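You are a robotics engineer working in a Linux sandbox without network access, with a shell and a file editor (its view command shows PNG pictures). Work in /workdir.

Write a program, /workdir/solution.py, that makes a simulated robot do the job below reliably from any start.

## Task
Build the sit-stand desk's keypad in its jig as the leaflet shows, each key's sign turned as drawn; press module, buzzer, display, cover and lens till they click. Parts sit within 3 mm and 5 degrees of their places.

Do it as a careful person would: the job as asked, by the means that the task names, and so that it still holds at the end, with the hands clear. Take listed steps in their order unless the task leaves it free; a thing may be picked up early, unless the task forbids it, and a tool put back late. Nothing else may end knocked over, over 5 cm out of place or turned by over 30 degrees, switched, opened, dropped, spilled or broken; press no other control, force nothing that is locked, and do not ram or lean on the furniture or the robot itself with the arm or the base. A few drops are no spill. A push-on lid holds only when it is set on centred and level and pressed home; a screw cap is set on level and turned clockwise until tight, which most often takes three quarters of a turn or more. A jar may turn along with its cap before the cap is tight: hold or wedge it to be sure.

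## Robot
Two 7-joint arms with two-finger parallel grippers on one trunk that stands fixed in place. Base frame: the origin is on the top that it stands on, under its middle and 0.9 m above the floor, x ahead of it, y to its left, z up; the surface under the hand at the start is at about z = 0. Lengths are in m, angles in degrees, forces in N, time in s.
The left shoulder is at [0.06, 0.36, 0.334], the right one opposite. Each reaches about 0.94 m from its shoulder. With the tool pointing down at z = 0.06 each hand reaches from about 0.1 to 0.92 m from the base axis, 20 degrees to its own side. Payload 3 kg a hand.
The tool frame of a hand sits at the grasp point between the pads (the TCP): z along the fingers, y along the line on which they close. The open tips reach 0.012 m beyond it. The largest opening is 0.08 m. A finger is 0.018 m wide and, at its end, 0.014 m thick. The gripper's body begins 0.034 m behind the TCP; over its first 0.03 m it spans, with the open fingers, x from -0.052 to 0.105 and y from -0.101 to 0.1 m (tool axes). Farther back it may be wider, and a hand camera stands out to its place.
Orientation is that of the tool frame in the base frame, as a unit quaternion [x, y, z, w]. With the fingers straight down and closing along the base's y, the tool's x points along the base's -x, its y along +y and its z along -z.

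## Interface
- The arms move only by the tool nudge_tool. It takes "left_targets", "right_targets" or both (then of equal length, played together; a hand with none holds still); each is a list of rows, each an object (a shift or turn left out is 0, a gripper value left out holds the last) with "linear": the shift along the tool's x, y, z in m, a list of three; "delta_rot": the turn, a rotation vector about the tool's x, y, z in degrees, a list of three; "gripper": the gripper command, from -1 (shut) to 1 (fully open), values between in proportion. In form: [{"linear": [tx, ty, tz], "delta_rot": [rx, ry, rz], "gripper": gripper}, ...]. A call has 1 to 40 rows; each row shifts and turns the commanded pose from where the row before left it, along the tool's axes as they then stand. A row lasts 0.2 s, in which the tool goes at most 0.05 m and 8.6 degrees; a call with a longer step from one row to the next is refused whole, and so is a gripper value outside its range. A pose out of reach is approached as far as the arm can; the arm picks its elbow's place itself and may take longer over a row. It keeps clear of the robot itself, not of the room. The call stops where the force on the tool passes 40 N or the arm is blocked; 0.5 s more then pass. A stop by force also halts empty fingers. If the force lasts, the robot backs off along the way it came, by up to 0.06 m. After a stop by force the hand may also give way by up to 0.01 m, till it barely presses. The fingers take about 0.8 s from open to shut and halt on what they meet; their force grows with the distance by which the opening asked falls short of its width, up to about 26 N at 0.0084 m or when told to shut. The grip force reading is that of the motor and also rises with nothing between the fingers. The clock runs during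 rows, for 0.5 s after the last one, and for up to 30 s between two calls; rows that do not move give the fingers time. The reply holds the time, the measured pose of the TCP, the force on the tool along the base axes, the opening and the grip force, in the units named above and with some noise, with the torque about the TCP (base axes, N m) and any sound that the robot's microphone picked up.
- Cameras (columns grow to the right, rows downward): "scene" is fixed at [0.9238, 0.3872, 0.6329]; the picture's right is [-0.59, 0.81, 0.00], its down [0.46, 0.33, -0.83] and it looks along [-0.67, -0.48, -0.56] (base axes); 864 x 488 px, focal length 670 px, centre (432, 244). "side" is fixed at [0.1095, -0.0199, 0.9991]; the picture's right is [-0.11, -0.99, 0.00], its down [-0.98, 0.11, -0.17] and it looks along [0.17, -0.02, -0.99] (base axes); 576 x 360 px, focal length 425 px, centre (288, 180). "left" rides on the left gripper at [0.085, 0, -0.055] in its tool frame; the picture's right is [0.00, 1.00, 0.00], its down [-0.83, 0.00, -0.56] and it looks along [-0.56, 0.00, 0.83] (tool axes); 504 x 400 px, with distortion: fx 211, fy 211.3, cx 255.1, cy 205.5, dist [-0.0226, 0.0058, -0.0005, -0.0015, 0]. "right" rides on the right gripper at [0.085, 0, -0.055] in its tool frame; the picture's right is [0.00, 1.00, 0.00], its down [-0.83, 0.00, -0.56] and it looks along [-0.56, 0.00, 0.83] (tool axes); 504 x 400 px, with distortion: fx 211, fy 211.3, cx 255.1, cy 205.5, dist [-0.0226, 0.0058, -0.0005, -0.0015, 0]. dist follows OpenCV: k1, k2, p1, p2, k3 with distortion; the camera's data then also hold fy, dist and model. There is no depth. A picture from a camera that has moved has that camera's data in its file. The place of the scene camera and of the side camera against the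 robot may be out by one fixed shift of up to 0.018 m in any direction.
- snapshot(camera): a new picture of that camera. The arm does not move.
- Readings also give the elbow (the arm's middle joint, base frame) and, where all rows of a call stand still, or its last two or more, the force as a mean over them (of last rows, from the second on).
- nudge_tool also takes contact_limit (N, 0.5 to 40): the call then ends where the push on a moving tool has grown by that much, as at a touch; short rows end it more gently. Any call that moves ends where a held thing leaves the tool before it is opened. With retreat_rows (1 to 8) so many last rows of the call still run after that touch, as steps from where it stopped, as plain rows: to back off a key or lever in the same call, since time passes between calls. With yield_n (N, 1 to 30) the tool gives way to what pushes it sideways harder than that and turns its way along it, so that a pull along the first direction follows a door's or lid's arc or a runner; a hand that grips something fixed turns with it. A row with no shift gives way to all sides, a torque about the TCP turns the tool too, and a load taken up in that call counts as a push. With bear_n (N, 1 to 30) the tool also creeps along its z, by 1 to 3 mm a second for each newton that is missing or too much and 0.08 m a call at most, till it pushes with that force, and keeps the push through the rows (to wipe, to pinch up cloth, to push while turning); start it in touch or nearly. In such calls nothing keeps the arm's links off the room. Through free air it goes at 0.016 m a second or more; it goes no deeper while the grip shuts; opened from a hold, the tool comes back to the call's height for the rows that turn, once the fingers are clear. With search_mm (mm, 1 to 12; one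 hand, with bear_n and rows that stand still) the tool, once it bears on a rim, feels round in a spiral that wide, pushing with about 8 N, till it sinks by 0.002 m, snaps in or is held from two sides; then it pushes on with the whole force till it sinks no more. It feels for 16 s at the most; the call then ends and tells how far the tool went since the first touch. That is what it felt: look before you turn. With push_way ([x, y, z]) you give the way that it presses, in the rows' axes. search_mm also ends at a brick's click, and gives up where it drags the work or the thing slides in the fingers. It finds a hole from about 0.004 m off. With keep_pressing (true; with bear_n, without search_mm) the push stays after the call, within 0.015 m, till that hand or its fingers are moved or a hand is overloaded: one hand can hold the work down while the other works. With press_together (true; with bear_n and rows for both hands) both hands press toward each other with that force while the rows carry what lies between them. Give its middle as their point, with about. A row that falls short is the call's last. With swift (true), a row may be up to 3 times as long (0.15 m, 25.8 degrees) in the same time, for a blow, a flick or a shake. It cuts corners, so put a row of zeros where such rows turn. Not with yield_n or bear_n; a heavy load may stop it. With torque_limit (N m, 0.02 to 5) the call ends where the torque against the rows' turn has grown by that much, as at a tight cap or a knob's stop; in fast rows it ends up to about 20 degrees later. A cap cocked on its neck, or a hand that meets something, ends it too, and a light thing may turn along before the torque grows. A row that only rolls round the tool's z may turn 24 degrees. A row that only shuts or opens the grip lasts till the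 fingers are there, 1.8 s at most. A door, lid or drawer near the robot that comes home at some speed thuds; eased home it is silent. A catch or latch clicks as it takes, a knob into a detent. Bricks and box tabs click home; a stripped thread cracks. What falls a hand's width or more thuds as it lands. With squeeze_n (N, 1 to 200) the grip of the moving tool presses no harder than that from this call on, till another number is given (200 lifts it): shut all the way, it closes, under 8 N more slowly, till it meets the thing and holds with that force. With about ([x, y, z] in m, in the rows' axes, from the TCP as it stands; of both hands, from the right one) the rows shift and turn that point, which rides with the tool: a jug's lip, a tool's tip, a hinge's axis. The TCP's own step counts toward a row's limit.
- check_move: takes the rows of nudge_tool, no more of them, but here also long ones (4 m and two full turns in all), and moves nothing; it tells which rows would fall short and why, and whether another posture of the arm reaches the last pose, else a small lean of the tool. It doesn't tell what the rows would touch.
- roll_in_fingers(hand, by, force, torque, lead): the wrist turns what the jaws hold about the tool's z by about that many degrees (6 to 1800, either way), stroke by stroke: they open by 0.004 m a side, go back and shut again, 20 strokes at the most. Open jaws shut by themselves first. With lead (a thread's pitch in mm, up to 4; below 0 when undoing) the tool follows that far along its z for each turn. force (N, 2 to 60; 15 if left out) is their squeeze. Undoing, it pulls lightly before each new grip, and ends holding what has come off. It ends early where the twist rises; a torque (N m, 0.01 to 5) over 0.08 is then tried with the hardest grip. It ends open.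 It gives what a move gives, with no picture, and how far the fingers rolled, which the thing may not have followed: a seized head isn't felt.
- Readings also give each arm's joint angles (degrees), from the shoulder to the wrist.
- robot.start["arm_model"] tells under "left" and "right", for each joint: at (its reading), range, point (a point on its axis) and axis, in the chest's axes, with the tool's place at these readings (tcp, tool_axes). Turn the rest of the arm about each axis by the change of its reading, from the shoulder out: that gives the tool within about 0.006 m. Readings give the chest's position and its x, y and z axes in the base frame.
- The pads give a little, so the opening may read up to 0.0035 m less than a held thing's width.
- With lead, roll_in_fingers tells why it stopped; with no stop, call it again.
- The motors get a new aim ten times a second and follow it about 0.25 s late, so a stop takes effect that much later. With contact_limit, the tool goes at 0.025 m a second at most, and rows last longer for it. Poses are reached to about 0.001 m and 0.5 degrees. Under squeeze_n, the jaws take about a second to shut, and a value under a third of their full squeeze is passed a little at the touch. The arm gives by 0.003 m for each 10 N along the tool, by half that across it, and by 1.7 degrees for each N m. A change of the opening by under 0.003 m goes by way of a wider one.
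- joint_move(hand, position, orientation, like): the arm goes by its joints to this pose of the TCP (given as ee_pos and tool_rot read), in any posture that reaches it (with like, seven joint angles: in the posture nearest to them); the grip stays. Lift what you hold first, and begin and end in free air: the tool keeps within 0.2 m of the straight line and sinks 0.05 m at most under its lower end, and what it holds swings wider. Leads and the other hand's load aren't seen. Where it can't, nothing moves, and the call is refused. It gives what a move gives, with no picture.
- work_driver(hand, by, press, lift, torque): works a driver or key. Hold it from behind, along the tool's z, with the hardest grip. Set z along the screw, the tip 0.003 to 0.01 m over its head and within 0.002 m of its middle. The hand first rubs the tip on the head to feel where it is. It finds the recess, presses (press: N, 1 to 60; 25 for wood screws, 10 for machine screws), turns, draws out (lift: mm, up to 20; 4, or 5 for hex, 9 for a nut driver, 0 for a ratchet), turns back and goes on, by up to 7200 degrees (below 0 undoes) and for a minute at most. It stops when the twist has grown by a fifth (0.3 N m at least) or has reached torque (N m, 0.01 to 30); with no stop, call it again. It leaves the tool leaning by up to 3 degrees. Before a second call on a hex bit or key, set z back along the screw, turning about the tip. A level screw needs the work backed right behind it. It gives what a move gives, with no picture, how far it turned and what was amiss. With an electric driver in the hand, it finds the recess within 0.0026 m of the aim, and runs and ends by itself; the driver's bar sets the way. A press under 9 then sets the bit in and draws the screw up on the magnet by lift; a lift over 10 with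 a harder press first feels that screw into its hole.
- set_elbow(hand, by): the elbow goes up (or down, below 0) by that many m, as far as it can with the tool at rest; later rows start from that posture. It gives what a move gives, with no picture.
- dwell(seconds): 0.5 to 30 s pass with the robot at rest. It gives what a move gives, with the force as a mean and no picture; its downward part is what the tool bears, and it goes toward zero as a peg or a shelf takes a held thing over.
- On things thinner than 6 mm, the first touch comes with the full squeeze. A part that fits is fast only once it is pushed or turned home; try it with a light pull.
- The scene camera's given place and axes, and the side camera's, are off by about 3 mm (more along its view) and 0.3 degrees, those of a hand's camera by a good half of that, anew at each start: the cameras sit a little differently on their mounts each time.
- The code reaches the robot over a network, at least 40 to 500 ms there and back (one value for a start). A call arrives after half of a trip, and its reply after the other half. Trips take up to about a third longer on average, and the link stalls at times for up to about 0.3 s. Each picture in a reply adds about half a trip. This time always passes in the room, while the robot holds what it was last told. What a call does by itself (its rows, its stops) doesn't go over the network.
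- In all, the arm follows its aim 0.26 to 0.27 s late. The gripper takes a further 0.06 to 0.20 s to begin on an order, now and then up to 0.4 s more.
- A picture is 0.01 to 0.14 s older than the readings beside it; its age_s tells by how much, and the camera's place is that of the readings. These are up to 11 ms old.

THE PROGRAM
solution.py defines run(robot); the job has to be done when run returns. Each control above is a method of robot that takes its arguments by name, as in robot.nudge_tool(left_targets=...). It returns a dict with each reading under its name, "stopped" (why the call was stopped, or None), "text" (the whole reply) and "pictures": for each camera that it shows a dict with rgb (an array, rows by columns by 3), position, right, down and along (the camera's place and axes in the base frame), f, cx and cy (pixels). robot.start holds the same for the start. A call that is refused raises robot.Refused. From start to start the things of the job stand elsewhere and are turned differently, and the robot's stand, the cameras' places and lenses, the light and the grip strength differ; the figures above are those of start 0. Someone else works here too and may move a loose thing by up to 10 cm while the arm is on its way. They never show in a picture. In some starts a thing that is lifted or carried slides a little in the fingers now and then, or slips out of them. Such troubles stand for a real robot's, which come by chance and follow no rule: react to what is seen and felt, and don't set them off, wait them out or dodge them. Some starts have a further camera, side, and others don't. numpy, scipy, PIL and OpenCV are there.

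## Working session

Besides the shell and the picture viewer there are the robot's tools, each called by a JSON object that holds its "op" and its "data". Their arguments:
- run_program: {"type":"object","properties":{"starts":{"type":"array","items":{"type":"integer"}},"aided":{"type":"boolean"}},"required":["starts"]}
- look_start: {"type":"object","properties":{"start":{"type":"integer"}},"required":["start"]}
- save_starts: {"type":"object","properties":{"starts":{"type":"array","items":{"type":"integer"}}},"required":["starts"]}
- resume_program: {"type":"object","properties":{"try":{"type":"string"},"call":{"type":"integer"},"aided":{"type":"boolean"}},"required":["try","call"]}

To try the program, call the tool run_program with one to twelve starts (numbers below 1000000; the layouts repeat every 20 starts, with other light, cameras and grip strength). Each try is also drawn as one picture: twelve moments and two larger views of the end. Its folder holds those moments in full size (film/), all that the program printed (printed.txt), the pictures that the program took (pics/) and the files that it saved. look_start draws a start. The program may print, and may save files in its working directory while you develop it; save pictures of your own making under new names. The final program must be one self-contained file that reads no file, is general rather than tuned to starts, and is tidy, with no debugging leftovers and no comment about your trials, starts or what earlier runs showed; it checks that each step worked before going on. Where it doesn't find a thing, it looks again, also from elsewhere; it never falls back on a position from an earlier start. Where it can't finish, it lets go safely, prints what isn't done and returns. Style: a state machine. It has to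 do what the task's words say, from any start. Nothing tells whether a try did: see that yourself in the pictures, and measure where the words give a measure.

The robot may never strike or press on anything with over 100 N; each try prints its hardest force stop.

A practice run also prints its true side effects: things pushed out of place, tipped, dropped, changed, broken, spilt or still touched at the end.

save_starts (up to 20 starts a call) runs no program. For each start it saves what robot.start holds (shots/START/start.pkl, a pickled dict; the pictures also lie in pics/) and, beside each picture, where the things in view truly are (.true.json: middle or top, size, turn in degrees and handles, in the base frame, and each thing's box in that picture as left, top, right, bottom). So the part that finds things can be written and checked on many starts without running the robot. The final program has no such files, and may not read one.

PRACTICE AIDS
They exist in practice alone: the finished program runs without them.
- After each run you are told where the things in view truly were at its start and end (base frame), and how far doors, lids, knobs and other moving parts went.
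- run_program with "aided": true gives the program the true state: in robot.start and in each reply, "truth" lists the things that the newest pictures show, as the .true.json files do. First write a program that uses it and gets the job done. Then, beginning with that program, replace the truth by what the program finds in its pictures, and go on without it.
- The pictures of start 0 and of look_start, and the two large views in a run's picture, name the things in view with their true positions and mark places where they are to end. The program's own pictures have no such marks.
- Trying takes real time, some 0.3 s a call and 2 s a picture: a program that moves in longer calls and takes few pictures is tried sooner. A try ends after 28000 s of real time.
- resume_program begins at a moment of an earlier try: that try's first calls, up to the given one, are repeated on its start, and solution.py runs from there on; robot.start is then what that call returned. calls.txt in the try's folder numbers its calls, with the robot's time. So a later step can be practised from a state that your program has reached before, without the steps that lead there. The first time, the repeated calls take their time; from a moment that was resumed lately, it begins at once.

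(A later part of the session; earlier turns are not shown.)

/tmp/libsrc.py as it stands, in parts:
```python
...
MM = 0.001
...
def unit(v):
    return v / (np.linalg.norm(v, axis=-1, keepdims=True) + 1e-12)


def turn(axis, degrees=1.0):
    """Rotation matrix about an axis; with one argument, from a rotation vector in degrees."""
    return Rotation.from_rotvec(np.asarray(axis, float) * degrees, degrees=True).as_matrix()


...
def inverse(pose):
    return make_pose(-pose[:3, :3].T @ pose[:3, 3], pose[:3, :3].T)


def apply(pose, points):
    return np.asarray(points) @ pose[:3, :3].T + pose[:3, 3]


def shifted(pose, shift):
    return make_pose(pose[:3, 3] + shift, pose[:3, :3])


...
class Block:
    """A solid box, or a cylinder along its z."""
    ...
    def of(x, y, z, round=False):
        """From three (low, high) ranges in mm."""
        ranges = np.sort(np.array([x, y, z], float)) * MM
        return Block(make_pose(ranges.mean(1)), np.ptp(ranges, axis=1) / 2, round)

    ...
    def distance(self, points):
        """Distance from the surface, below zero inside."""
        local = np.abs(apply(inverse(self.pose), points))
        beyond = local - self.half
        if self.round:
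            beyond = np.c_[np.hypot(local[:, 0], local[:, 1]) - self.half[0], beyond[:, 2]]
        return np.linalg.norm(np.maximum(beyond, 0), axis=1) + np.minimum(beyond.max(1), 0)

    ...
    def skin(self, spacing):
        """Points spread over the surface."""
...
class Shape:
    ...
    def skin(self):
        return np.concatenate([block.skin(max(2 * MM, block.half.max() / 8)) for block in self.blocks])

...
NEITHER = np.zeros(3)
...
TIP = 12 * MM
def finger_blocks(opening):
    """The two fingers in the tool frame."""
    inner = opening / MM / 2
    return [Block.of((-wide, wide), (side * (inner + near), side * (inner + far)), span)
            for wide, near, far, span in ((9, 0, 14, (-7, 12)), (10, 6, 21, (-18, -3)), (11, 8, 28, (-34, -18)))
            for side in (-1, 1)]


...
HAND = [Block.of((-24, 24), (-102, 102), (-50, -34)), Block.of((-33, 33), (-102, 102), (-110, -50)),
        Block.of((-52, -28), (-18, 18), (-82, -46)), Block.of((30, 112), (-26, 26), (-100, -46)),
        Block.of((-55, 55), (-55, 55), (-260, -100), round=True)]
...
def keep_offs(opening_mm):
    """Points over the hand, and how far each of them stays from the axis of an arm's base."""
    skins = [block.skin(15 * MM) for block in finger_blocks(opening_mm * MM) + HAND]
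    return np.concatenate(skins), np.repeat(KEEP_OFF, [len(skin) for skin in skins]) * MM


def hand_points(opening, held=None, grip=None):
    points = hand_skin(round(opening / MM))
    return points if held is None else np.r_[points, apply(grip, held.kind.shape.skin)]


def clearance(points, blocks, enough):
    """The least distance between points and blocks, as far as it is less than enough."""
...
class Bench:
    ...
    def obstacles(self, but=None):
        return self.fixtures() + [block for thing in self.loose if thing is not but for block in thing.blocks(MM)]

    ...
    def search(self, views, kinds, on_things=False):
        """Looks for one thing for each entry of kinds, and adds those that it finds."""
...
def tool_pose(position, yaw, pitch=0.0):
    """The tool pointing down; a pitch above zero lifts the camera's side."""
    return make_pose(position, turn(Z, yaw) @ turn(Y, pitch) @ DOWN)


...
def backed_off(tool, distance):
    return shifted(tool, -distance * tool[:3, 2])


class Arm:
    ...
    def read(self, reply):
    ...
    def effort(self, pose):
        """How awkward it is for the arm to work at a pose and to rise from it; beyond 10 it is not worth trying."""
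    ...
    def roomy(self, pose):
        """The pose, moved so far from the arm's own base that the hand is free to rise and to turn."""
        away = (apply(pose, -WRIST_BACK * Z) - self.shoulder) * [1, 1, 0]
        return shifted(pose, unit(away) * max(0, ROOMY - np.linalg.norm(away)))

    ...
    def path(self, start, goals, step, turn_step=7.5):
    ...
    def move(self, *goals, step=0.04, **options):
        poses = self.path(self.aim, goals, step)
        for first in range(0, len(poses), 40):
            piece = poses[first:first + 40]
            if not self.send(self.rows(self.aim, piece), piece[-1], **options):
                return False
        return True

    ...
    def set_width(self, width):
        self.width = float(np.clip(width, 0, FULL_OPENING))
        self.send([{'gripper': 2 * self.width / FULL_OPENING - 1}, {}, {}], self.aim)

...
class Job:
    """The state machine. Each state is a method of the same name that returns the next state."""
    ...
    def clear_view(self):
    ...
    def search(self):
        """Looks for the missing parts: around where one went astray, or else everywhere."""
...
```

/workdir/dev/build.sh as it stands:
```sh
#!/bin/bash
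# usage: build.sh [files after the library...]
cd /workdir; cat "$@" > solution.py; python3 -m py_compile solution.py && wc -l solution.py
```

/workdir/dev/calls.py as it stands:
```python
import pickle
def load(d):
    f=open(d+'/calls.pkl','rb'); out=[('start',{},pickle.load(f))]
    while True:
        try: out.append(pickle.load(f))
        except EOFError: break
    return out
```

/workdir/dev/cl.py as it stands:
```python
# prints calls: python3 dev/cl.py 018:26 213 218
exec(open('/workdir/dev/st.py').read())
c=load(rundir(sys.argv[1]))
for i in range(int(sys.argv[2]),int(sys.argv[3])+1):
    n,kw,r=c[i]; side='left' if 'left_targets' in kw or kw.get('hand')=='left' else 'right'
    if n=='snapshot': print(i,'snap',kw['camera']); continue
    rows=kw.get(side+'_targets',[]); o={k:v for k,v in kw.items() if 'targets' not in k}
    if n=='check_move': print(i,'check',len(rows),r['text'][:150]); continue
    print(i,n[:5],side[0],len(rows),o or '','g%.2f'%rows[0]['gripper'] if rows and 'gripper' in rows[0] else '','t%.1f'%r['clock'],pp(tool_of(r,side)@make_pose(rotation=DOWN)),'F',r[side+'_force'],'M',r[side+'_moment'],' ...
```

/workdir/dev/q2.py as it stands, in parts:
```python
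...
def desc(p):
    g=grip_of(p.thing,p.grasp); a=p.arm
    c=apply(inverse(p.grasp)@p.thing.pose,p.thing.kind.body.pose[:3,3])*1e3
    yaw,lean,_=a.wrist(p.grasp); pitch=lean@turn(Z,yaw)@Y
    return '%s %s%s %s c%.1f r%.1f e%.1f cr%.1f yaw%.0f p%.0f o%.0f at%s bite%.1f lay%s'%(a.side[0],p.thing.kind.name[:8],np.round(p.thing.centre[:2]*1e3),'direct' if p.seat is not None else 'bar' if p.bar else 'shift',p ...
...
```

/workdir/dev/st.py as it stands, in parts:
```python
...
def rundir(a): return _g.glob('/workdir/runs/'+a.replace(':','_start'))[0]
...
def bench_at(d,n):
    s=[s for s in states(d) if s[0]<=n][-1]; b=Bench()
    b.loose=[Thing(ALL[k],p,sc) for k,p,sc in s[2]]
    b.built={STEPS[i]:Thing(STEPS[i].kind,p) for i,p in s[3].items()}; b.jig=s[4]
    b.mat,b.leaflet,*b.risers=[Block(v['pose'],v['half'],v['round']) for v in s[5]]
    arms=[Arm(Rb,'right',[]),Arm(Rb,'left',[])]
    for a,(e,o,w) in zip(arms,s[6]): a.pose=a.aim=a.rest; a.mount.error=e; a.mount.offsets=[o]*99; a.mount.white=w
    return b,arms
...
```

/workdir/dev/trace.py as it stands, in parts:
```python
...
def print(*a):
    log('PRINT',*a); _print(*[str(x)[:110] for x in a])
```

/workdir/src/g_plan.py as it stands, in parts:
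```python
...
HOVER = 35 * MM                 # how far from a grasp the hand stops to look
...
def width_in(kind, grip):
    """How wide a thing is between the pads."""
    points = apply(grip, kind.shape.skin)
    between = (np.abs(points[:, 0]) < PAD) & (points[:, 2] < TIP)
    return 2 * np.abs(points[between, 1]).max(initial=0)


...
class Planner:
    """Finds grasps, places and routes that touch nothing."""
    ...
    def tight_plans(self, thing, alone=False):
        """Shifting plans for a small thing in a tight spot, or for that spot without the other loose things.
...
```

```bash
cd /workdir; ls -la runs/033_start110 | head -20; python3 dev/cl.py 033:110 250 257 | cut -c1-200; python3 dev/cl.py 033:50 242 247 | cut -c1-200;  python3 dev/cl.py 033:53 266 270 | cut -c1-200; python3 dev/cl.py 033:73 311 315 | cut -c1-200; grep -n "" runs/033_start64/log.txt | awk '/NEXT_STEP.*radio module/{f=1} /LAY_DOWN|RECONSIDER/{if(f)exit} f' | cut -c1-150 | grep -v "CHOOSE\|INSPECT\|NEXT"
```

```text
total 55812
drwxr-xr-x   4 agent agent     4096 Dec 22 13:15 .
drwxr-xr-x 126 agent agent     4096 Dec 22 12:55 ..
-rw-r--r--   1 agent agent 55512708 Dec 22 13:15 calls.pkl
-rw-r--r--   1 agent agent     9982 Jan  1  1970 calls.txt
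drwxr-xr-x   2 agent agent     4096 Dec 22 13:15 film
-rw-r--r--   1 agent agent  1371147 Jan  1  1970 film.png
-rw-r--r--   1 agent agent     9682 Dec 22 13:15 log.txt
drwxr-xr-x   2 agent agent     4096 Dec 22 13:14 pics
-rw-r--r--   1 agent agent      291 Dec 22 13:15 printed.txt
-rw-r--r--   1 agent agent   109472 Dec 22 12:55 solution.py
-rw-r--r--   1 agent agent    99439 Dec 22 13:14 states.pkl
250 nudge l 1   t424.8 167.30 407.40 29.40 -22.74 53.40 22.83 F [0.1, 0.6, 0.8] M [0.0, -0.03, -0.04] o30.6 0.1 [-33, 20, 8, 163, -5, 55, 3]  
251 nudge l 1   t425.8 168.30 407.30 29.40 -22.29 53.33 22.93 F [0.3, 0.7, -1.1] M [0.01, 0.0, 0.01] o30.6 0.1 [-33, 20, 8, 163, -5, 55, 4]  
252 nudge l 4 {'contact_limit': 4}  t427.6 162.10 404.30 24.20 -22.34 53.47 22.95 F [-0.6, 0.3, -0.4] M [0.02, -0.01, 0.0] o30.6 0.1 [-33, 22, 7, 164, -5, 53, 4]  
253 nudge l 1   t428.7 162.10 405.60 24.50 -22.29 53.33 22.93 F [0.1, 0.3, -0.2] M [-0.02, 0.04, -0.02] o30.6 0.0 [-33, 21, 7, 164, -5, 53, 4]  
254 nudge l 1 {'squeeze_n': 6} g-1.00 t431.4 162.10 405.60 24.40 -22.34 53.05 22.90 F [-0.1, 0.7, -1.1] M [-0.02, 0.01, -0.01] o0.1 21.4 [-33, 21, 7, 164, -5, 53, 4]  
255 nudge l 2 {'squeeze_n': 200} g-1.00 t432.7 162.10 405.60 24.40 -22.34 53.05 22.90 F [-0.4, 0.5, 0.7] M [-0.01, 0.0, -0.02] o0.1 21.0 [-33, 21, 7, 164, -5, 53, 4]  
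256 nudge l 3  g-0.19 t434.5 162.10 405.60 24.30 -22.34 53.05 22.90 F [-0.3, 0.5, 0.6] M [-0.03, 0.0, 0.0] o32.2 0.1 [-33, 21, 7, 164, -5, 53, 4]  
257 nudge l 4   t436.2 188.30 416.60 43.10 -22.34 53.05 22.90 F [-1.0, -0.3, 0.2] M [0.03, 0.01, -0.05] o32.2 0.0 [-33, 18, 8, 161, -4, 59, 3]  
242 nudge l 1   t440.5 167.20 408.00 29.30 -22.93 51.90 23.87 F [0.6, -0.4, 0.4] M [0.0, 0.02, 0.02] o32.8 0.0 [-8, 20, -12, 164, 7, 54, -6]  
243 nudge l 4 {'contact_limit': 4}  t442.3 161.00 404.70 24.60 -22.93 51.90 23.87 F [0.5, 0.8, 0.7] M [0.01, -0.02, -0.03] o32.8 0.1 [-8, 21, -12, 165, 8, 52, -6]  
244 nudge l 1 {'squeeze_n': 6} g-1.00 t445.6 161.20 404.70 24.50 -23.10 51.83 24.00 F [-0.3, 0.2, 0.0] M [0.01, -0.01, 0.0] o11.1 8.0 [-8, 21, -12, 164, 8, 52, -6]  
245 nudge l 2 {'squeeze_n': 200} g-1.00 t447.0 161.20 404.70 24.40 -23.10 51.83 24.00 F [0.0, 0.1, -1.0] M [0.02, -0.01, -0.03] o10.7 37.8 [-8, 21, -12, 164, 8, 52, -6]  
246 nudge l 4 {'contact_limit': 8}  t448.7 167.00 407.00 35.80 -23.10 52.25 24.05 F [0.0, -0.2, 1.1] M [0.02, -0.02, 0.04] o10.7 38.0 [-8, 19, -13, 164, 7, 55, -5]  
247 check 22 left hand would fall short: row 19 (row 19: the arm would meet the robot's body; short by 0.021 m and 10.0 degrees; another posture of the arm reaches
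266 nudge l 1   t589.4 175.50 316.60 28.50 25.38 46.61 -28.88 F [0.3, 0.0, 0.6] M [0.01, -0.02, -0.01] o79.7 0.1 [0, 19, 20, 165, -15, 52, 8]  
267 nudge l 1   t590.4 175.50 316.60 28.50 25.38 46.61 -28.88 F [-0.5, 0.8, -0.3] M [-0.02, 0.01, 0.0] o79.7 0.0 [0, 19, 20, 165, -15, 52, 8]  
268 nudge l 1 {'squeeze_n': 6} g-1.00 t596.2 175.80 316.80 28.30 25.83 46.29 -29.25 F [0.1, 0.3, -0.2] M [0.0, 0.0, 0.0] o0.0 12.5 [0, 19, 19, 165, -16, 51, 8]  
269 nudge l 2 {'squeeze_n': 200} g-1.00 t597.5 175.90 316.80 28.30 25.83 46.29 -29.25 F [0.5, 0.3, 0.7] M [-0.01, -0.03, 0.0] o0.0 12.3 [0, 19, 19, 165, -16, 51, 8]  
270 nudge l 3  g0.97 t599.7 175.90 316.80 28.30 25.83 46.29 -29.25 F [-0.5, -0.3, -0.8] M [-0.01, 0.01, 0.04] o78.7 0.1 [0, 19, 19, 165, -16, 51, 8]  
311 nudge l 1   t663.8 176.50 316.80 28.50 25.66 45.81 -29.19 F [-0.4, 0.1, -0.6] M [-0.04, -0.01, -0.02] o80.1 0.0 [16, 17, 7, 166, -9, 50, 3]  
312 nudge l 1   t664.7 176.50 316.80 28.50 25.66 45.81 -29.19 F [0.3, -0.1, 0.8] M [0.03, 0.0, 0.02] o80.1 0.0 [16, 17, 7, 166, -9, 50, 3]  
313 nudge l 1 {'squeeze_n': 6} g-1.00 t670.5 176.50 316.70 28.10 25.61 45.98 -29.22 F [-0.5, -0.2, 0.3] M [0.01, -0.02, 0.01] o0.2 34.9 [16, 17, 7, 166, -9, 50, 3]  
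314 nudge l 2 {'squeeze_n': 200} g-1.00 t671.6 176.50 316.70 28.10 25.61 45.98 -29.22 F [0.2, 1.1, -1.3] M [-0.02, 0.01, 0.0] o0.2 35.2 [16, 17, 7, 166, -9, 50, 3]  
315 nudge l 3  g1.00 t673.6 176.50 316.70 28.10 25.61 45.98 -29.22 F [-0.2, -0.7, 0.0] M [-0.02, 0.01, -0.01] o79.8 0.1 [16, 17, 7, 166, -9, 50, 3]  
75:   plan right buzzer shift cost 19.8 open 18 grasp 492.84 127.30 15.87 3.19 -17.80 15.80
77:   measure buzzer 494.78 127.93 9.28 74.48 -158.17 -129.97 0.61 moved 1.2 2
79:   plan right buzzer shift cost 18.7 open 25 grasp 493.05 127.56 15.94 3.97 -17.58 15.58
80:PICK #210 t=276.6 cpu=63 right buzzer
81:   feel True  {'limit': 4, 'step': 0.004} 490.50 127.20 22.70 3.73 -17.49 15.95 [0.1, -0.2, -0.8]
82:   settle [-0.1, -0.4, 0.1] 0.3
83:   feel True  {'limit': 4} 493.50 127.20 16.70 4.09 -17.44 15.36 [-0.7, 0.0, 0.4]
84:   settle [0.3, -0.4, 0.3] 0.3
85:   closed 0.2
86:PRINT buzzer: the fingers did not close on it
87:RECOVER #220 t=293.6 cpu=63 right buzzer
89:   plan left buzzer shift cost 20.6 open 25 grasp 493.05 127.56 15.94 3.97 -17.58 15.58
91:   measure buzzer 509.23 167.60 9.96 55.15 -171.34 -144.32 0.74 moved 42.2 2
93:   plan left buzzer shift cost 20.8 open 25 grasp 508.26 167.60 15.46 0.00 -18.00 0.00
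95:   measure buzzer 509.11 167.43 9.89 72.86 -164.59 -132.25 0.65 moved 0.2 2
97:   plan left buzzer shift cost 19.3 open 25 grasp 508.13 167.43 15.39 0.00 -18.00 0.00
98:PICK #241 t=322.8 cpu=70 left buzzer
99:   feel True  {'limit': 4, 'step': 0.004} 505.70 166.70 21.50 -0.02 -17.95 -0.12 [0.4, 0.4, 1.4]
100:   settle [-0.1, 0.4, -0.2] 0.1
101:   feel True  {'limit': 4} 507.60 167.70 14.90 -0.02 -17.95 -0.12 [-0.5, 0.9, 0.2]
102:   closed 11.0
103:   feel True  {'limit': 8, 'step': 0.004} 506.90 166.70 27.10 -0.04 -17.95 -0.23 [0.5, 0.0, 0.3]
```

```bash
cd /workdir; cat > dev/q3.py <<'E'
exec(open('/workdir/dev/q2.py').read().split("if __name__")[0])
a,n,name=sys.argv[1].split(','); b,arms=bench_at(rundir(a),int(n)); pl=Planner(b,arms)
t=[t for t in b.loose if name in t.kind.name][0]
for p in sorted(pl.tight_plans(t),key=lambda p:p.cost)[:int(sys.argv[2])]:
    p.opening=width_in(t.kind,inverse(p.grasp)@t.pose)+p.spares[0]*MM
    pts,least=keep_offs(round(p.opening/MM)); P=apply(p.grasp,pts); r=np.linalg.norm(P[:,:2]-p.arm.bases[int(p.arm.side=='right')],axis=1); i=(r-least).argmin()
    room=clearance(apply(p.grasp,hand_points(p.opening)),b.obstacles(t),0.01)
    print(desc(p),'room %.1f'%(room*1e3),'near',np.round(pts[i]*1e3),'r %.1f/%.0f z%.0f'%(r[i]*1e3,least[i]*1e3,P[i,2]*1e3))
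E
python3 dev/q3.py 033:110,246,buzzer 3; python3 dev/q3.py 033:10,238,buzzer 3; python3 dev/q3.py 033:53,160,module 8; grep -n "sides" -B1 -A8 src/b_shapes.py | head -40
```

```text
l buzzer[157. 397.] shift c2.0 r1.0 e0.3 cr0.2 yaw24 p57 o29 at[-5.4 -4.7 11.8] bite3.5 lay[50.  7.] room 1.5 near [ 9. 15. 12.] r 97.2/97 z26
l buzzer[157. 397.] shift c9.7 r8.8 e0.3 cr6.7 yaw-0 p52 o80 at[ -4.2 -30.3  12. ] bite3.5 lay[50.  2.] room 0.8 near [  9. -54.  12.] r 90.2/97 z24
r buzzer[157. 397.] shift c15.9 r14.5 e1.6 cr6.4 yaw167 p-27 o78 at[-4.2 30.  14.1] bite2.4 lay[-26.   1.] room 0.6 near [-9. 53. 12.] r 90.4/97 z18
l buzzer[157. 397.] shift c1.9 r1.0 e0.3 cr0.6 yaw28 p58 o20 at[-5.3 -0.1 11.7] bite3.5 lay[50.  8.] room 1.5 near [ 9. 10. 12.] r 95.7/97 z26
l buzzer[157. 397.] shift c9.3 r8.4 e0.3 cr6.1 yaw-0 p52 o80 at[ -3.8 -30.4  12. ] bite3.5 lay[50.  2.] room 0.7 near [  9. -54.  12.] r 90.6/97 z24
r buzzer[157. 397.] shift c15.8 r14.4 e1.4 cr7.3 yaw168 p-28 o73 at[-3.1 27.9 13.7] bite2.6 lay[-26.   2.] room 0.6 near [-9. 50. 12.] r 89.9/97 z18
r radio mo[155. 299.] shift c3.8 r2.6 e0.3 cr0.8 yaw115 p-25 o80 at[-4.5 27.  14.8] bite3.5 lay[-24.   1.] room 1.4 near [-9. 54. 12.] r 98.9/97 z18
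l radio mo[155. 299.] shift c4.0 r3.0 e0.6 cr0.9 yaw-65 p47 o80 at[ -4.  -27.   15.4] bite3.8 lay[46.  1.] room 1.4 near [  9. -54.  12.] r 95.4/97 z25
r radio mo[155. 299.] shift c5.2 r3.9 e0.3 cr1.6 yaw120 p-23 o80 at[-7.2 27.4 14.7] bite3.5 lay[-22.   1.] room 0.7 near [-52.  18. -46.] r 103.2/101 z87
r radio mo[155. 299.] shift c5.5 r4.2 e1.8 cr0.9 yaw295 p47 o80 at[ -4.  -27.   15.4] bite3.8 lay[46.  1.] room 1.4 near [  9. -54.  12.] r 95.4/97 z25
l radio mo[155. 299.] shift c8.5 r7.5 e0.7 cr3.6 yaw19 p52 o32 at[-3.2  6.1 15.3] bite4.6 lay[50.  2.] room 1.1 near [ 9. 30. 12.] r 92.4/97 z25
r radio mo[155. 299.] shift c9.4 r8.2 e1.4 cr3.6 yaw19 p52 o32 at[-3.2  6.1 15.3] bite4.6 lay[50.  2.] room 1.1 near [ 9. 30. 12.] r 92.4/97 z25
l radio mo[155. 299.] shift c9.5 r8.5 e0.3 cr0.3 yaw-17 p54 o47 at[-5.6 -9.9 14.3] bite3.7 lay[50.  4.] room 0.8 near [112.  26. -46.] r 88.5/84 z144
r radio mo[155. 299.] shift c10.9 r9.7 e1.4 cr0.3 yaw-17 p54 o47 at[-5.6 -9.9 14.3] bite3.7 lay[50.  4.] room 0.8 near [112.  26. -46.] r 88.5/84 z144
97-                angles = np.arctan2(way[1], way[0]) + np.array([-1, 1]) * np.arccos(radius / np.hypot(*way[:2]))
98:                sides = [[radius * np.cos(a), radius * np.sin(a), z * block.half[2]]
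99-                         for a in angles for z in np.linspace(-0.7, 0.7, 5)]
100:                points = np.r_[points, apply(block.pose, sides)]
101:                tangents = np.r_[tangents, np.tile(Z, (len(sides), 1))]
102-        shown = np.ones(len(points), bool)
103-        for block in self.blocks:
104-            shown &= ~block.at(np.eye(4), -0.3 * MM).hides(points, eye)
105-        return points[shown], tangents[shown]
106-
107-
108-# Places on the keypad in mm: x runs from the display's end to the keys' end, y to the rear.
109-KEYS_X = (-22, 12, 46, 80)
--
170-    @cached_property
171:    def sides(self):
172-        """Points over the faces that the pads may touch."""
173-        return self.body.skin(max(0.8 * MM, self.body.half.max() / 25))
174-
175-    @property
176-    def small(self):
177-        return self.shape.size[0] < 0.06
178-
179-
```

```bash
cd /workdir; cat > dev/x_map.py <<'E'


# ================= development only: maps the keep-out round the left base
import pickle
def run(robot):
    job = Job(robot); right, left = job.arms; job.clear_view()
    base = left.shoulder * [1, 1, 0]; out = []
    def ask(arm, *goals):
        paths = (arm.path(arm.aim, goals, 0.04 * s, 7.5 * s) for s in (1, 2, 4, 8))
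        rows = arm.rows(arm.aim, next(p for p in paths if len(p) <= 40))
        try: text = robot.check_move(**{arm.side + '_targets': rows})['text']
        except robot.Refused as e: text = 'refused'
        return len(rows), text
    def short(text):
        m = re.search(r'short by ([\d.]+) m', text); return float(m[1]) if m else 0.0
    left.move(tool_pose((0.4, 0.36, 0.25), 0, 40)); left.set_width(0.0)
    for az in range(-70, 81, 10):
        out_dir = turn(Z, az) @ X
        for z in (10, 20, 30, 45, 70, 100, 130, 160, 200):
            def at(r):
                t = tool_pose(NEITHER, az, 75); return shifted(t, base + r * out_dir + z * MM * Z - apply(t, (9 * MM, 0, TIP)))
            r = 0.07
            for k in range(2):
                n, text = ask(left, at(0.16), at(r + 0.035), at(r))
                out.append(('map', az, z, r, n, text)); d = short(text)
                if d == 0: r -= 0.012
                elif d < 0.006: break
                else: r += d - 0.003
    pickle.dump(out, open('map.pkl', 'wb'))
    rng = np.random.default_rng(1)
    for arm in (left, right):
        if arm is right: left.move(tool_pose((0.4, 0.4, 0.25), 0), left.rest); right.move(tool_pose((0.38, -0.15, 0.3), 0), tool_pose((0.38, 0.1, 0.2), 0))
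        for opening in (0.022, 0.05, 0.08):
            arm.set_width(opening); count = 0
            while count < 110:
                az, r = rng.uniform(-70, 60), rng.uniform(0.095, 0.18)
                t = tool_pose(base + r * (turn(Z, az) @ X) + rng.uniform(15, 30) * MM * Z, rng.uniform(0, 360), rng.uniform(-32, 58))
                pts, least = keep_offs(round(opening / MM))
                room = (np.linalg.norm(apply(t, pts)[:, :2] - base[:2], axis=1) - least).min()
                if not -0.014 < room < 0.008 or arm.effort(t) > 3: continue
                above = backed_off(t, HOVER)
                n, text = ask(arm, shifted(arm.roomy(above), 0.06 * unit((t[:3, 3] - base) * [1, 1, 0]) + 0.02 * Z), above, t)
                out.append(('pose', arm.side, opening, t, n, text)); count += 1
    pickle.dump(out, open('map.pkl', 'wb'))
E
dev/build.sh src/[a-z]_*.py dev/x_map.py
```

```text
2188 solution.py
```

{"op": "run_program", "data": {"starts": [10], "aided": true}}

```text
start 10: the program ran to its end; ended at 122 s after 960 calls; force stops 0; side effects: none; picture: runs/034_start10/film.png
truly, at the start (base frame, m): circuit board middle [0.38, 0.235, 0.019], turned -90.0 degrees; key dome middle [0.434, 0.077, 0.005], turned 59.0 degrees; key dome middle [0.358, 0.379, 0.013], turned -106.0 degrees; key dome middle [0.27, 0.033, 0.013], turned -2.0 degrees; key dome middle [0.326, 0.267, 0.013], turned -58.0 degrees; key frame middle [0.29, 0.135, 0.013], turned -90.0 degrees; arrow keycap middle [0.225, -0.174, 0.016], turned 89.0 degrees; arrow keycap middle [0.273, -0.265, 0.008], turned 151.0 degrees; sit keycap middle [0.212, -0.22, 0.013], turned 99.0 degrees; stand keycap middle [0.264, -0.085, 0.016], turned -15.0 degrees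; radio module middle [0.182, 0.342, 0.013], turned 139.0 degrees; buzzer middle [0.157, 0.397, 0.013], turned 131.0 degrees; height display middle [0.167, 0.246, 0.013], turned 105.0 degrees; keypad cover middle [0.388, -0.169, 0.015], turned -75.0 degrees; display lens middle [0.29, -0.162, 0.019], turned -90.0 degrees; spray bottle trigger middle [0.617, 0.383, 0.225], turned to -0.0 degrees (shut 0.0, open 20.0)
truly, at the end (base frame, m): circuit board middle [0.38, 0.235, 0.019], turned -90.0 degrees; key dome middle [0.434, 0.077, 0.005], turned 59.0 degrees; key dome middle [0.358, 0.379, 0.013], turned -106.0 degrees; key dome middle [0.27, 0.033, 0.013], turned -2.0 degrees; key dome middle [0.326, 0.267, 0.013], turned -58.0 degrees; key frame middle [0.29, 0.135, 0.013], turned -90.0 degrees; arrow keycap middle [0.225, -0.174, 0.016], turned 89.0 degrees; arrow keycap middle [0.273, -0.265, 0.008], turned 151.0 degrees; sit keycap middle [0.212, -0.22, 0.013], turned 99.0 degrees; stand keycap middle [0.264, -0.085, 0.016], turned -15.0 degrees; radio module middle [0.182, 0.342, 0.013], turned 139.0 degrees; buzzer middle [0.157, 0.397, 0.013], turned 131.0 degrees; height display middle [0.167, 0.246, 0.013], turned 105.0 degrees; keypad cover middle [0.388, -0.169, 0.015], turned -75.0 degrees; display lens middle [0.29, -0.162, 0.019], turned -90.0 degrees; sponge middle [0.38, 0.56, 0.016]
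truly, parts that move: spray bottle trigger turns from 0 (shut) to 20 (open) degrees: -0 at the start, -0 to -0 on the way, -0 at the end
```

```bash
cd /workdir; python3 - <<'E'
import pickle,re,collections
o=pickle.load(open('runs/034_start10/map.pkl','rb'))
print(o[0][-1][:400]); print([x[-1][:300] for x in o if 'short' in x[-1]][3])
T={}
for x in o:
    if x[0]=='map':
        _,az,z,r,n,t=x; m=re.search(r'row (\d+): (.*?); short by ([\d.]+) m and ([\d.]+)',t)
        T.setdefault((az,z),[]).append((r,n,m and (int(m[1]),m[2][:22],float(m[3]),float(m[4]))))
zs=sorted({z for _,z in T}); print('az  ',*['%8d'%z for z in zs])
for az in sorted({a for a,_ in T}):
    row=[]
    for z in zs:
        r,n,m=T[az,z][-1]
        row.append('<%3.0f    '%(r*1e3) if not m else '%4.0f%s%s  '%((r+m[2])*1e3,'' if m[0]==n else '!','b' if 'body' in m[1] else m[1][0]+'?'))
    print('%4d'%az,*['%8s'%s for s in row])
c=collections.Counter()
for x in o:
    if x[0]=='pose':
        m=re.search(r'row (\d+): (.*?); short by ([\d.]+) m and ([\d.]+)',x[-1]); c[x[1],m and m[2][:30],m and x[-2]-int(m[1])]+=1
print(c)
E
```

```text
every row is in reach
left hand would fall short: row 22 (row 22: the arm would meet the robot's body; short by 0.035 m and 0.0 degrees; no clear posture reaches the last pose from here)
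az         10       20       30       45       70      100      130      160      200
 -70   70t?     71t?   <101      106t?    106t?    106t?    106t?   < 99       67t?  
 -60   70t?     70t?    103t?    106t?    106t?    106t?    106t?   < 99       67t?  
 -50   69t?     72t?   <100     <102     <102     <102     <102     < 99       66t?  
 -40   68t?     71t?   < 99     <102     <102     <102     <102     < 99       65t?  
 -30   70t?     71t?   < 98      106t?    106t?    106t?    106t?   < 99       67t?  
 -20   68t?     68t?   < 95     <102     <102     <102     <102     < 99       67t?  
 -10   68t?     68t?   < 93     <101     <101     <101     <101     < 98       67t?  
   0   67t?     67t?   < 92     <101     <101     <100     <100     < 98       67t?  
  10   65t?     65t?     94t?   < 99     < 99     < 99     < 99     < 96       68t?  
  20   64t?     64t?     93t?    101t?    101t?    101t?   < 97     < 95       70t?  
  30   64t?     66t?   < 93     < 97     < 97     < 97     < 97     < 94       70t?  
  40 < 58       65t?     96t?     98t?     98t?     98t?     98t?     95t?     71t?  
  50 < 58       62t?     95t?   < 93     < 93     < 93     < 93     < 90       72t?  
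  60 < 58     < 58     < 88     < 93     < 91     < 93     < 93     < 88       75t?  
  70 < 58     < 58       91t?   < 90     < 90     < 90       94t?   < 87       77t?  
  80 < 58       61t?   < 87     < 90     < 90     < 90     < 90     < 87       79t?  
Counter({('right', "the arm would meet the robot's", 0): 181, ('left', None, None): 165, ('left', "the arm would meet the robot's", 0): 164, ('right', None, None): 80, ('right', "the arm would meet the robot's", 1): 35, ('right', 'the arm is stretched', 3): 13, ('right', 'the arm would meet the other a', 1): 12, ('right', 'the arm would meet the other a', 2): 4, ('right', 'the arm is stretched', 4): 2, ('left', "the arm would meet the robot's", 2): 1, ('right', 'the arm is stretched', 2): 1, ('right', 'the arm is stretched', 1): 1, ('right', 'joint 2, 7 at its end (1 is at', 2): 1})
```

```bash
cd /workdir; python3 - <<'E'
import pickle,numpy as np
for s in (0,1,2,10,13):
    st=pickle.load(open(f'shots/{s}/start.pkl','rb')); print(s,st['chest position'],st['arm_model']['left']['point'][:2],st['arm_model']['right']['point'][0])
E
cat > dev/x_map.py <<'E'


# ================= development only: maps the keep-out round the left base
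import pickle
def run(robot):
    job = Job(robot); right, left = job.arms; job.clear_view()
    base = left.shoulder * [1, 1, 0]; out = []
    def limit(arm, at, r0, step):
        """last good radius"""
        radii = r0 - step * np.arange(38)
        rows = arm.rows(arm.aim, [shifted(at(r0 + 0.08), 0.02 * Z), at(r0 + 0.02)] + [at(r) for r in radii])
        try: text = robot.check_move(**{arm.side + '_targets': rows})['text']
        except robot.Refused as e: return None, 'refused'
        m = re.search(r'\(row (\d+): (.*?);', text)
        if not m: return radii[-1], 'free'
        return (radii[int(m[1]) - 3] + step / 2, m[2]) if int(m[1]) > 3 else (None, m[2])
    left.move(tool_pose((0.4, 0.36, 0.25), 0, 40)); left.set_width(0.0)
    for az in range(-70, 81, 15):
        for z in (10, 18, 22, 25, 28, 32, 45, 100, 140, 160, 175, 190):
            def at(r):
                t = tool_pose(NEITHER, az, 75); return shifted(t, base + r * (turn(Z, az) @ X) + z * MM * Z - apply(t, (9 * MM, 0, TIP)))
            out.append(('map', az, z, *limit(left, at, 0.114, 0.0015)))
    rng = np.random.default_rng(1)
    for opening in (0.0, 0.022, 0.05, 0.08):
        left.set_width(opening); count = 0
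        while count < 130:
            az, z, yaw, pitch = rng.uniform(-70, 60), rng.uniform(13, 32), rng.uniform(-100, 100), rng.uniform(10, 58)
            if rng.random() < 0.25: yaw, pitch = rng.uniform(110, 250), rng.uniform(-32, -15)
            def at(r): return tool_pose(base + r * (turn(Z, az) @ X) + z * MM * Z, az + yaw, pitch)
            pts, least = keep_offs(round(opening / MM))
            r = next(r for r in np.arange(0.25, 0.03, -0.001) if (np.linalg.norm(apply(at(r), pts)[:, :2] - base[:2], axis=1) - least).min() < 0)
            if left.effort(at(r)) > 4 or r > 0.2: continue
            got, why = limit(left, at, r + 0.025, 0.0015)
            out.append(('pose', opening, az, z, yaw, pitch, r, got, why)); count += 1
    pickle.dump(out, open('map.pkl', 'wb'))
E
dev/build.sh src/[a-z]_*.py dev/x_map.py
```

```text
0 [-0.0001, 0.0, 0.3339] [[0.06, 0.36, 0.0], [0.06, 0.36, 0.0]] [0.06, -0.36, 0.0]
1 [0.0, -0.0, 0.334] [[0.06, 0.36, 0.0], [0.06, 0.36, 0.0]] [0.06, -0.36, 0.0]
2 [0.0, 0.0, 0.334] [[0.06, 0.36, 0.0], [0.06, 0.36, 0.0]] [0.06, -0.36, 0.0]
10 [-0.0001, -0.0, 0.3338] [[0.06, 0.36, 0.0], [0.06, 0.36, 0.0]] [0.06, -0.36, 0.0]
13 [0.0002, 0.0, 0.334] [[0.06, 0.36, 0.0], [0.06, 0.36, 0.0]] [0.06, -0.36, 0.0]
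2179 solution.py
```

{"op": "run_program", "data": {"starts": [10], "aided": true}}

```text
start 10: the program ran to its end; ended at 93 s after 660 calls; force stops 0; side effects: none; picture: runs/035_start10/film.png
truly, at the start (base frame, m): circuit board middle [0.38, 0.235, 0.019], turned -90.0 degrees; key dome middle [0.434, 0.077, 0.005], turned 59.0 degrees; key dome middle [0.358, 0.379, 0.013], turned -106.0 degrees; key dome middle [0.27, 0.033, 0.013], turned -2.0 degrees; key dome middle [0.326, 0.267, 0.013], turned -58.0 degrees; key frame middle [0.29, 0.135, 0.013], turned -90.0 degrees; arrow keycap middle [0.225, -0.174, 0.016], turned 89.0 degrees; arrow keycap middle [0.273, -0.265, 0.008], turned 151.0 degrees; sit keycap middle [0.212, -0.22, 0.013], turned 99.0 degrees; stand keycap middle [0.264, -0.085, 0.016], turned -15.0 degrees; radio module middle [0.182, 0.342, 0.013], turned 139.0 degrees; buzzer middle [0.157, 0.397, 0.013], turned 131.0 degrees; height display middle [0.167, 0.246, 0.013], turned 105.0 degrees; keypad cover middle [0.388, -0.169, 0.015], turned -75.0 degrees; display lens middle [0.29, -0.162, 0.019], turned -90.0 degrees; spray bottle trigger middle [0.617, 0.383, 0.225], turned to -0.0 degrees (shut 0.0, open 20.0)
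truly, at the end (base frame, m): circuit board middle [0.38, 0.235, 0.019], turned -90.0 degrees; key dome middle [0.434, 0.077, 0.005], turned 59.0 degrees; key dome middle [0.358, 0.379, 0.013], turned -106.0 degrees; key dome middle [0.27, 0.033, 0.013], turned -2.0 degrees; key dome middle [0.326, 0.267, 0.013], turned -58.0 degrees; key frame middle [0.29, 0.135, 0.013], turned -90.0 degrees; arrow keycap middle [0.225, -0.174, 0.016], turned 89.0 degrees; arrow keycap middle [0.273, -0.265, 0.008], turned 151.0 degrees; sit keycap middle [0.212, -0.22, 0.013], turned 99.0 degrees; stand keycap middle [0.264, -0.085, 0.016], turned -15.0 degrees; radio module middle [0.182, 0.342, 0.013], turned 139.0 degrees; buzzer middle [0.157, 0.397, 0.013], turned 131.0 degrees; height display middle [0.167, 0.246, 0.013], turned 105.0 degrees; keypad cover middle [0.388, -0.169, 0.015], turned -75.0 degrees; display lens middle [0.29, -0.162, 0.019], turned -90.0 degrees; spray bottle trigger middle [0.617, 0.383, 0.225], turned to -0.0 degrees (shut 0.0, open 20.0)
truly, parts that move: spray bottle trigger turns from 0 (shut) to 20 (open) degrees: -0 at the start, -0 to -0 on the way, -0 at the end
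```

```bash
cd /workdir; python3 - <<'E'
import pickle,re,collections
o=pickle.load(open('runs/035_start10/map.pkl','rb'))
T={(x[1],x[2]):x[3:] for x in o if x[0]=='map'}
zs=sorted({z for _,z in T}); print('az  ',*['%6d'%z for z in zs])
for az in sorted({a for a,_ in T}):
    print('%4d'%az,*['%6s'%(('%.1f'%(T[az,z][0]*1e3) if T[az,z][0] else '-')+('' if 'body' in T[az,z][1] else T[az,z][1][0])) for z in zs])
print(collections.Counter((x[-1][:40],x[-2] is None) for x in o if x[0]=='pose'))
E
```

```text
az       10     18     22     25     28     32     45    100    140    160    175    190
 -70   62.3   62.3   69.8   78.8   90.8  101.2  101.2  101.2  101.2   98.2   65.2   63.8
 -55   63.8   63.8   69.8   78.8   90.8  101.2  101.2  101.2  101.2   98.2   65.2   63.8
 -40   63.8   63.8   69.8   78.8   90.8  101.2  101.2  101.2  101.2   98.2   65.2   63.8
 -25   63.8   63.8   69.8   78.8   89.2   99.8  101.2   99.8   99.8   98.2   63.8   63.8
 -10   62.3   62.3   68.2   77.3   87.8   98.2   99.8   99.8   99.8   96.8   65.2   63.8
   5   60.8   60.8   66.8   75.8   86.3   96.8   98.2   98.2   98.2   95.2   63.8   63.8
  20  58.5f  58.5f   65.2   74.3   84.8   95.2   96.8   96.8   96.8   93.8   65.2   63.8
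  35  58.5f  58.5f   63.8   71.3   81.8   93.8   93.8   93.8   93.8   90.8   63.8   65.2
  50  58.5f  58.5f   59.3   69.8   78.8   90.8   92.2   92.2   92.2   87.8   65.2   62.3
  65  58.5f  58.5f   59.3   68.2   77.3   87.8   89.2   89.2   89.2   86.3   65.2   63.8
  80  58.5f  58.5f  58.5f   63.8   75.8   86.3   87.8   87.8   87.8   83.2   63.8   63.8
Counter({("the arm would meet the robot's body", False): 518, ("the arm would meet the robot's body", True): 2})
```

```bash
cd /workdir; cat > dev/fitko.py <<'E'
exec(open('/workdir/dev/st.py').read())
from scipy.optimize import least_squares
o=pickle.load(open('runs/035_start10/map.pkl','rb')); base=np.array([0.06,0.36,0])
S=[]
for x in o:
    if x[0]=='pose' and x[-2]:
        _,op,az,z,yaw,pitch,r,got,why=x; S.append((op,tool_pose(base+got*(turn(Z,az)@X)+z*MM*Z,az+yaw,pitch),(az,z,yaw,pitch,r,got)))
    if x[0]=='map' and x[-1]!='free' and 20<x[2]<170:
        _,az,z,got,why=x; t=tool_pose(NEITHER,az,75); S.append((0,shifted(t,base+got*(turn(Z,az)@X)+z*MM*Z-apply(t,(9*MM,0,TIP))),(az,z,0,75,0,got)))
def cyl(p): return Block.of((60+p[0]-p[2],60+p[0]+p[2]),(360+p[1]-p[2],360+p[1]+p[2]),(p[3],p[4]),round=True)
def dists(p,hand=HAND):
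    c=cyl(p); H=[b.skin(4*MM) for b in hand]; F={op:[b.skin(2*MM) for b in finger_blocks(op)] for op in {s[0] for s in S}}
    return np.array([[c.distance(apply(t,q)).min() for q in F[op]+H] for op,t,_ in S])*1e3
if __name__=='__main__':
    D=dists([5.3,-6.4,93.5,31.5,159])
    k=D.argmin(1)
    for i in range(D.shape[1]):
        if (k==i).any(): print(i,(k==i).sum(),np.round(np.percentile(D[k==i,i],[0,10,50,90,100]),1))
    for i in (6,7,8,9):
        for j in np.flatnonzero(k==i)[:14]:
            op,t,m=S[j]; q=HAND[i-6].skin(4*MM); P=apply(t,q); a=cyl([5.3,-6.4,93.5,31.5,159]).distance(P).argmin()
            print(i,'%.1f'%D[j,i],np.round(m[:4]),np.round(q[a]*1e3),'z%.0f'%(P[a,2]*1e3))
E
python3 dev/fitko.py
```

```text
0 61 [-3.5 -2.1 -0.4  0.5  0.6]
1 8 [-2.1 -0.9 -0.1  0.5  0.7]
2 11 [-0.8 -0.3 -0.3 -0.3 -0.2]
3 1 [-0.6 -0.6 -0.6 -0.6 -0.6]
6 164 [-13.5 -11.3  -8.6  -4.3  -0.5]
7 1 [-1.6 -1.6 -1.6 -1.6 -1.6]
9 359 [-22.2 -19.7 -15.8 -11.2  -0.1]
6 -10.7 [ -3.  31. -71.  56.] [  24. -102.  -34.] z70
6 -11.0 [ -4.  27. -70.  49.] [  24. -102.  -34.] z68
6 -11.4 [15. 21. 73. 40.] [ 24. 102. -34.] z63
6 -6.3 [-46.  20. -54.  50.] [  24. -102.  -34.] z61
6 -8.6 [-19.  31. -60.  57.] [  24. -102.  -34.] z69
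6 -12.6 [60. 18. 70. 39.] [ 24. 102. -34.] z60
6 -7.3 [ 44.  21. -84.  54.] [  24. -102.  -34.] z60
6 -8.7 [10. 14. 61. 48.] [ 24. 102. -34.] z54
6 -11.3 [  2.  24. -74.  44.] [  24. -102.  -34.] z65
6 -11.5 [ 51.  30. -73.  48.] [  24. -102.  -34.] z70
6 -8.6 [59. 14. 65. 55.] [ 24. 102. -34.] z53
6 -7.3 [ -5.  17. -81.  54.] [  24. -102.  -34.] z57
6 -10.1 [ 3. 30. 72. 54.] [ 24. 102. -34.] z70
6 -7.4 [-33.  17.  54.  44.] [ 24. 102. -34.] z58
7 -1.6 [-58.  16.  98.  56.] [ 29. 102. -54.] z71
9 -2.2 [-70  22   0  75] [112.   4. -46.] z137
9 -2.7 [-55  22   0  75] [112.   0. -46.] z137
9 -2.5 [-40  22   0  75] [112.   0. -46.] z137
9 -1.9 [-25  22   0  75] [112.  -4. -46.] z137
9 -2.2 [-10  22   0  75] [112.  -4. -46.] z137
9 -2.1 [ 5 22  0 75] [112.  -7. -46.] z137
9 -1.7 [20 22  0 75] [112.  -7. -46.] z137
9 -1.1 [35 22  0 75] [112.  -7. -46.] z137
9 -3.4 [50 22  0 75] [112.  -7. -46.] z137
9 -1.3 [65 22  0 75] [112.  -7. -46.] z137
9 -11.6 [ 41.  24. -48.  50.] [112. -26. -46.] z140
9 -15.6 [-15.  26.  -9.  38.] [112. -26. -46.] z131
9 -11.7 [-29.  19.  15.  57.] [112.  26. -46.] z138
9 -13.9 [33. 27. 19. 54.] [112.  15. -46.] z145
```

```bash
cd /workdir; cat > dev/fitko2.py <<'E'
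exec(open('/workdir/dev/fitko.py').read().split("if __name__")[0])
T=np.array([s[1] for s in S]); OP=np.array([s[0] for s in S])*1e3
def seg(a,b,n=9): return np.linspace(a,b,n)
def model(p):
    c=p[:5]; cx,cy,cz,cr,cx2,cz2, hx,hy,hz,hr, fr,ft=p[5:]
    cam=np.r_[seg((cx,-cy,cz),(cx,cy,cz)),seg((cx2,-cy,cz2),(cx2,cy,cz2))]
    hand=np.concatenate([seg((-hx,s*hy,hz),(hx,s*hy,hz)) for s in(-1,1)]+[seg((s*hx,-hy,hz),(s*hx,hy,hz),21) for s in(-1,1)])
    def d(Q):
        P=np.einsum('nij,nkj->nki',T[:,:3,:3],Q)+T[:,None,:3,3]*1e3
        b=np.stack([np.hypot(P[...,0]-60-c[0],P[...,1]-360-c[1])-c[2],np.maximum(c[3]-P[...,2],P[...,2]-c[4])],-1)
        return (np.linalg.norm(np.maximum(b,0),axis=-1)+np.minimum(b.max(-1),0)).min(1)
    one=lambda q:np.broadcast_to(q,(len(T),*q.shape))
    f=np.array([[[x,s*(o/2+y),z] for s in(-1,1) for x in(-9,9) for y in(0,ft/2,ft) for z in np.linspace(-7,12,10)]+[[x,s*(o/2+y),z] for s in(-1,1) for x in(-10,10) for y in(6,14,21) for z in np.linspace(-34,-3,10)] for o in OP])
    return np.stack([d(one(cam))-cr,d(one(hand))-hr,d(f)-fr],1)
p0=[5.3,-6.4,93.5,31.5,159, 100,15,-55,5,95,-70, 15,90,-45,8, 0,12]
r=least_squares(lambda p:np.r_[model(p).min(1),0.02*(np.array(p)-p0)],p0,loss='soft_l1',f_scale=0.7,diff_step=1e-3,max_nfev=60)
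print(np.round(r.x,1)); D=model(r.x); k=D.argmin(1)
for i in range(3): print(i,(k==i).sum(),np.round(np.percentile(D[k==i,i],[0,5,25,50,75,95,100]),1))
for j in np.argsort(-np.abs(D.min(1)))[:10]: print(np.round(D[j],1),S[j][0],np.round(S[j][2][:4]))
E
python3 dev/fitko2.py
```

```text
[  5.4  -6.5  99.5  25.2 166.5  97.3  11.6 -50.9  -5.7  95.  -70.    6.8
  86.8 -45.2   8.   -6.5  14.6]
0 303 [-2.2 -1.3 -0.6  0.   0.5  1.4  3.2]
1 165 [-2.1 -1.4 -0.5  0.1  0.5  1.1  1.6]
2 137 [-3.5 -1.4 -0.3 -0.   0.3  0.8  1.6]
[25.5  3.  -3.5] 0.08 [  2.  26. -55.  54.]
[ 3.2 63.8 48.5] 0.05 [-51.  29. -11.  29.]
[ 3.2 42.7 44.4] 0.0 [ 37.  15. -26.  29.]
[ 2.8 59.2 45.9] 0.05 [ 50.  22. -14.  28.]
[ 2.8 63.7 50.5] 0.05 [-3. 21. 14. 28.]
[ 2.6 48.9 38.4] 0.022 [-33.  27. -24.  30.]
[ 4.5  7.4 -2.5] 0.05 [-54.  22. -46.  54.]
[ 2.3 61.3 44.9] 0.08 [-61.  32. -13.  31.]
[-2.2 50.6 33.9] 0.08 [18. 13. 13. 38.]
[49.  -2.1 12.9] 0.08 [53. 17. 72. 41.]
```

```bash
cd /workdir; sed -i 's/^p0=.*/p0=[5.3,-6.4,93.5,31.5,159, 97,12,-51,0,100,-62, 7,87,-45,14, 0,14]/; s/np.r_\[model(p).min(1),0.02\*(np.array(p)-p0)\]/np.r_[model(p).min(1),0.02*(np.array(p)-p0),3*p[15]]/' dev/fitko2.py; python3 dev/fitko2.py; python3 - <<'E'
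import re
s=open('/workdir/dev/x_map.py').read()
s=s.replace("right, left = job.arms; job.clear_view()","left, _ = job.arms; job.clear_view()").replace("(0.4, 0.36, 0.25)","(0.4, -0.36, 0.25)")
s=s.replace("range(-70, 81, 15)","range(-80, 71, 15)").replace("(10, 18, 22, 25, 28, 32, 45, 100, 140, 160, 175, 190)","(25, 45, 160)")
s=s.replace("rng.uniform(-70, 60)","rng.uniform(-60, 70)").replace("count < 130","count < 70").replace("rng.random() < 0.25","rng.random() < 0.9").replace("left.effort(at(r)) > 4","left.effort(at(r)) > 8").replace("rng.uniform(110, 250), rng.uniform(-32, -15)","rng.uniform(90, 270), rng.uniform(-40, -20)")
open('/workdir/dev/x_map2.py','w').write(s)
E
dev/build.sh src/[a-z]_*.py dev/x_map2.py
```

```text
[ 5.500e+00 -6.500e+00  9.310e+01  3.150e+01  1.601e+02  9.720e+01
  1.160e+01 -5.090e+01  6.000e-01  1.000e+02 -6.200e+01  6.800e+00
  8.680e+01 -4.520e+01  1.440e+01 -1.000e-01  1.500e+01]
0 304 [-2.2 -1.3 -0.6  0.   0.5  1.4  3.2]
1 165 [-2.1 -1.4 -0.5  0.1  0.5  1.2  1.6]
2 136 [-3.5 -1.4 -0.3 -0.   0.3  0.9  1.6]
[25.5  3.  -3.5] 0.08 [  2.  26. -55.  54.]
[ 3.2 63.8 49.2] 0.05 [-51.  29. -11.  29.]
[ 3.2 42.7 45.3] 0.0 [ 37.  15. -26.  29.]
[ 2.8 59.2 47.5] 0.05 [ 50.  22. -14.  28.]
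[ 2.8 63.7 52.1] 0.05 [-3. 21. 14. 28.]
[ 2.6 48.9 39.5] 0.022 [-33.  27. -24.  30.]
[ 4.5  7.5 -2.5] 0.05 [-54.  22. -46.  54.]
[ 2.4 61.3 45.3] 0.08 [-61.  32. -13.  31.]
[-2.2 50.5 36.4] 0.08 [18. 13. 13. 38.]
[48.9 -2.1 14.3] 0.08 [53. 17. 72. 41.]
2179 solution.py
```

{"op": "run_program", "data": {"starts": [13], "aided": true}}

```text
start 13: the program ran to its end; ended at 66 s after 321 calls; force stops 0; side effects: none; picture: runs/036_start13/film.png
truly, at the start (base frame, m): circuit board middle [0.38, 0.285, 0.019], turned -90.0 degrees; key dome middle [0.122, 0.063, 0.005], turned -59.0 degrees; key dome middle [0.17, 0.444, 0.013], turned 48.0 degrees; key dome middle [0.12, 0.113, 0.005], turned -105.0 degrees; key dome middle [0.182, 0.351, 0.013], turned -90.0 degrees; key frame middle [0.29, 0.185, 0.013], turned -90.0 degrees; arrow keycap middle [0.375, 0.156, 0.016], turned -84.0 degrees; arrow keycap middle [0.244, -0.129, 0.016], turned 54.0 degrees; sit keycap middle [0.206, 0.004, 0.016], turned 116.0 degrees; stand keycap middle [0.191, -0.096, 0.016], turned -15.0 degrees; radio module middle [0.156, 0.299, 0.013], turned -146.0 degrees; buzzer middle [0.225, 0.354, 0.013], turned -75.0 degrees; height display middle [0.301, 0.453, 0.013], turned 128.0 degrees; keypad cover middle [0.38, 0.015, 0.015], turned -90.0 degrees; display lens middle [0.29, -0.112, 0.019], turned -90.0 degrees; spray bottle trigger middle [0.613, 0.467, 0.225], turned to -0.0 degrees (shut 0.0, open 20.0)
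truly, at the end (base frame, m): circuit board middle [0.38, 0.285, 0.019], turned -90.0 degrees; key dome middle [0.122, 0.063, 0.005], turned -59.0 degrees; key dome middle [0.17, 0.444, 0.013], turned 48.0 degrees; key dome middle [0.12, 0.113, 0.005], turned -105.0 degrees; key frame middle [0.29, 0.185, 0.013], turned -90.0 degrees; arrow keycap middle [0.375, 0.156, 0.016], turned -84.0 degrees; arrow keycap middle [0.244, -0.129, 0.016], turned 54.0 degrees; sit keycap middle [0.206, 0.004, 0.016], turned 116.0 degrees; stand keycap middle [0.191, -0.096, 0.016], turned -15.0 degrees; radio module middle [0.156, 0.299, 0.013], turned -146.0 degrees; height display middle [0.301, 0.453, 0.013], turned 128.0 degrees; keypad cover middle [0.38, 0.015, 0.015], turned -90.0 degrees; display lens middle [0.29, -0.112, 0.019], turned -90.0 degrees; sponge middle [0.38, 0.61, 0.016]; blue microfibre cloth middle [0.559, -0.35, 0.009]; spray bottle middle [0.604, 0.503, 0.135], turned 104.0 degrees
truly, parts that move: spray bottle trigger turns from 0 (shut) to 20 (open) degrees: -0 at the start, -0 to -0 on the way, -0 at the end
```

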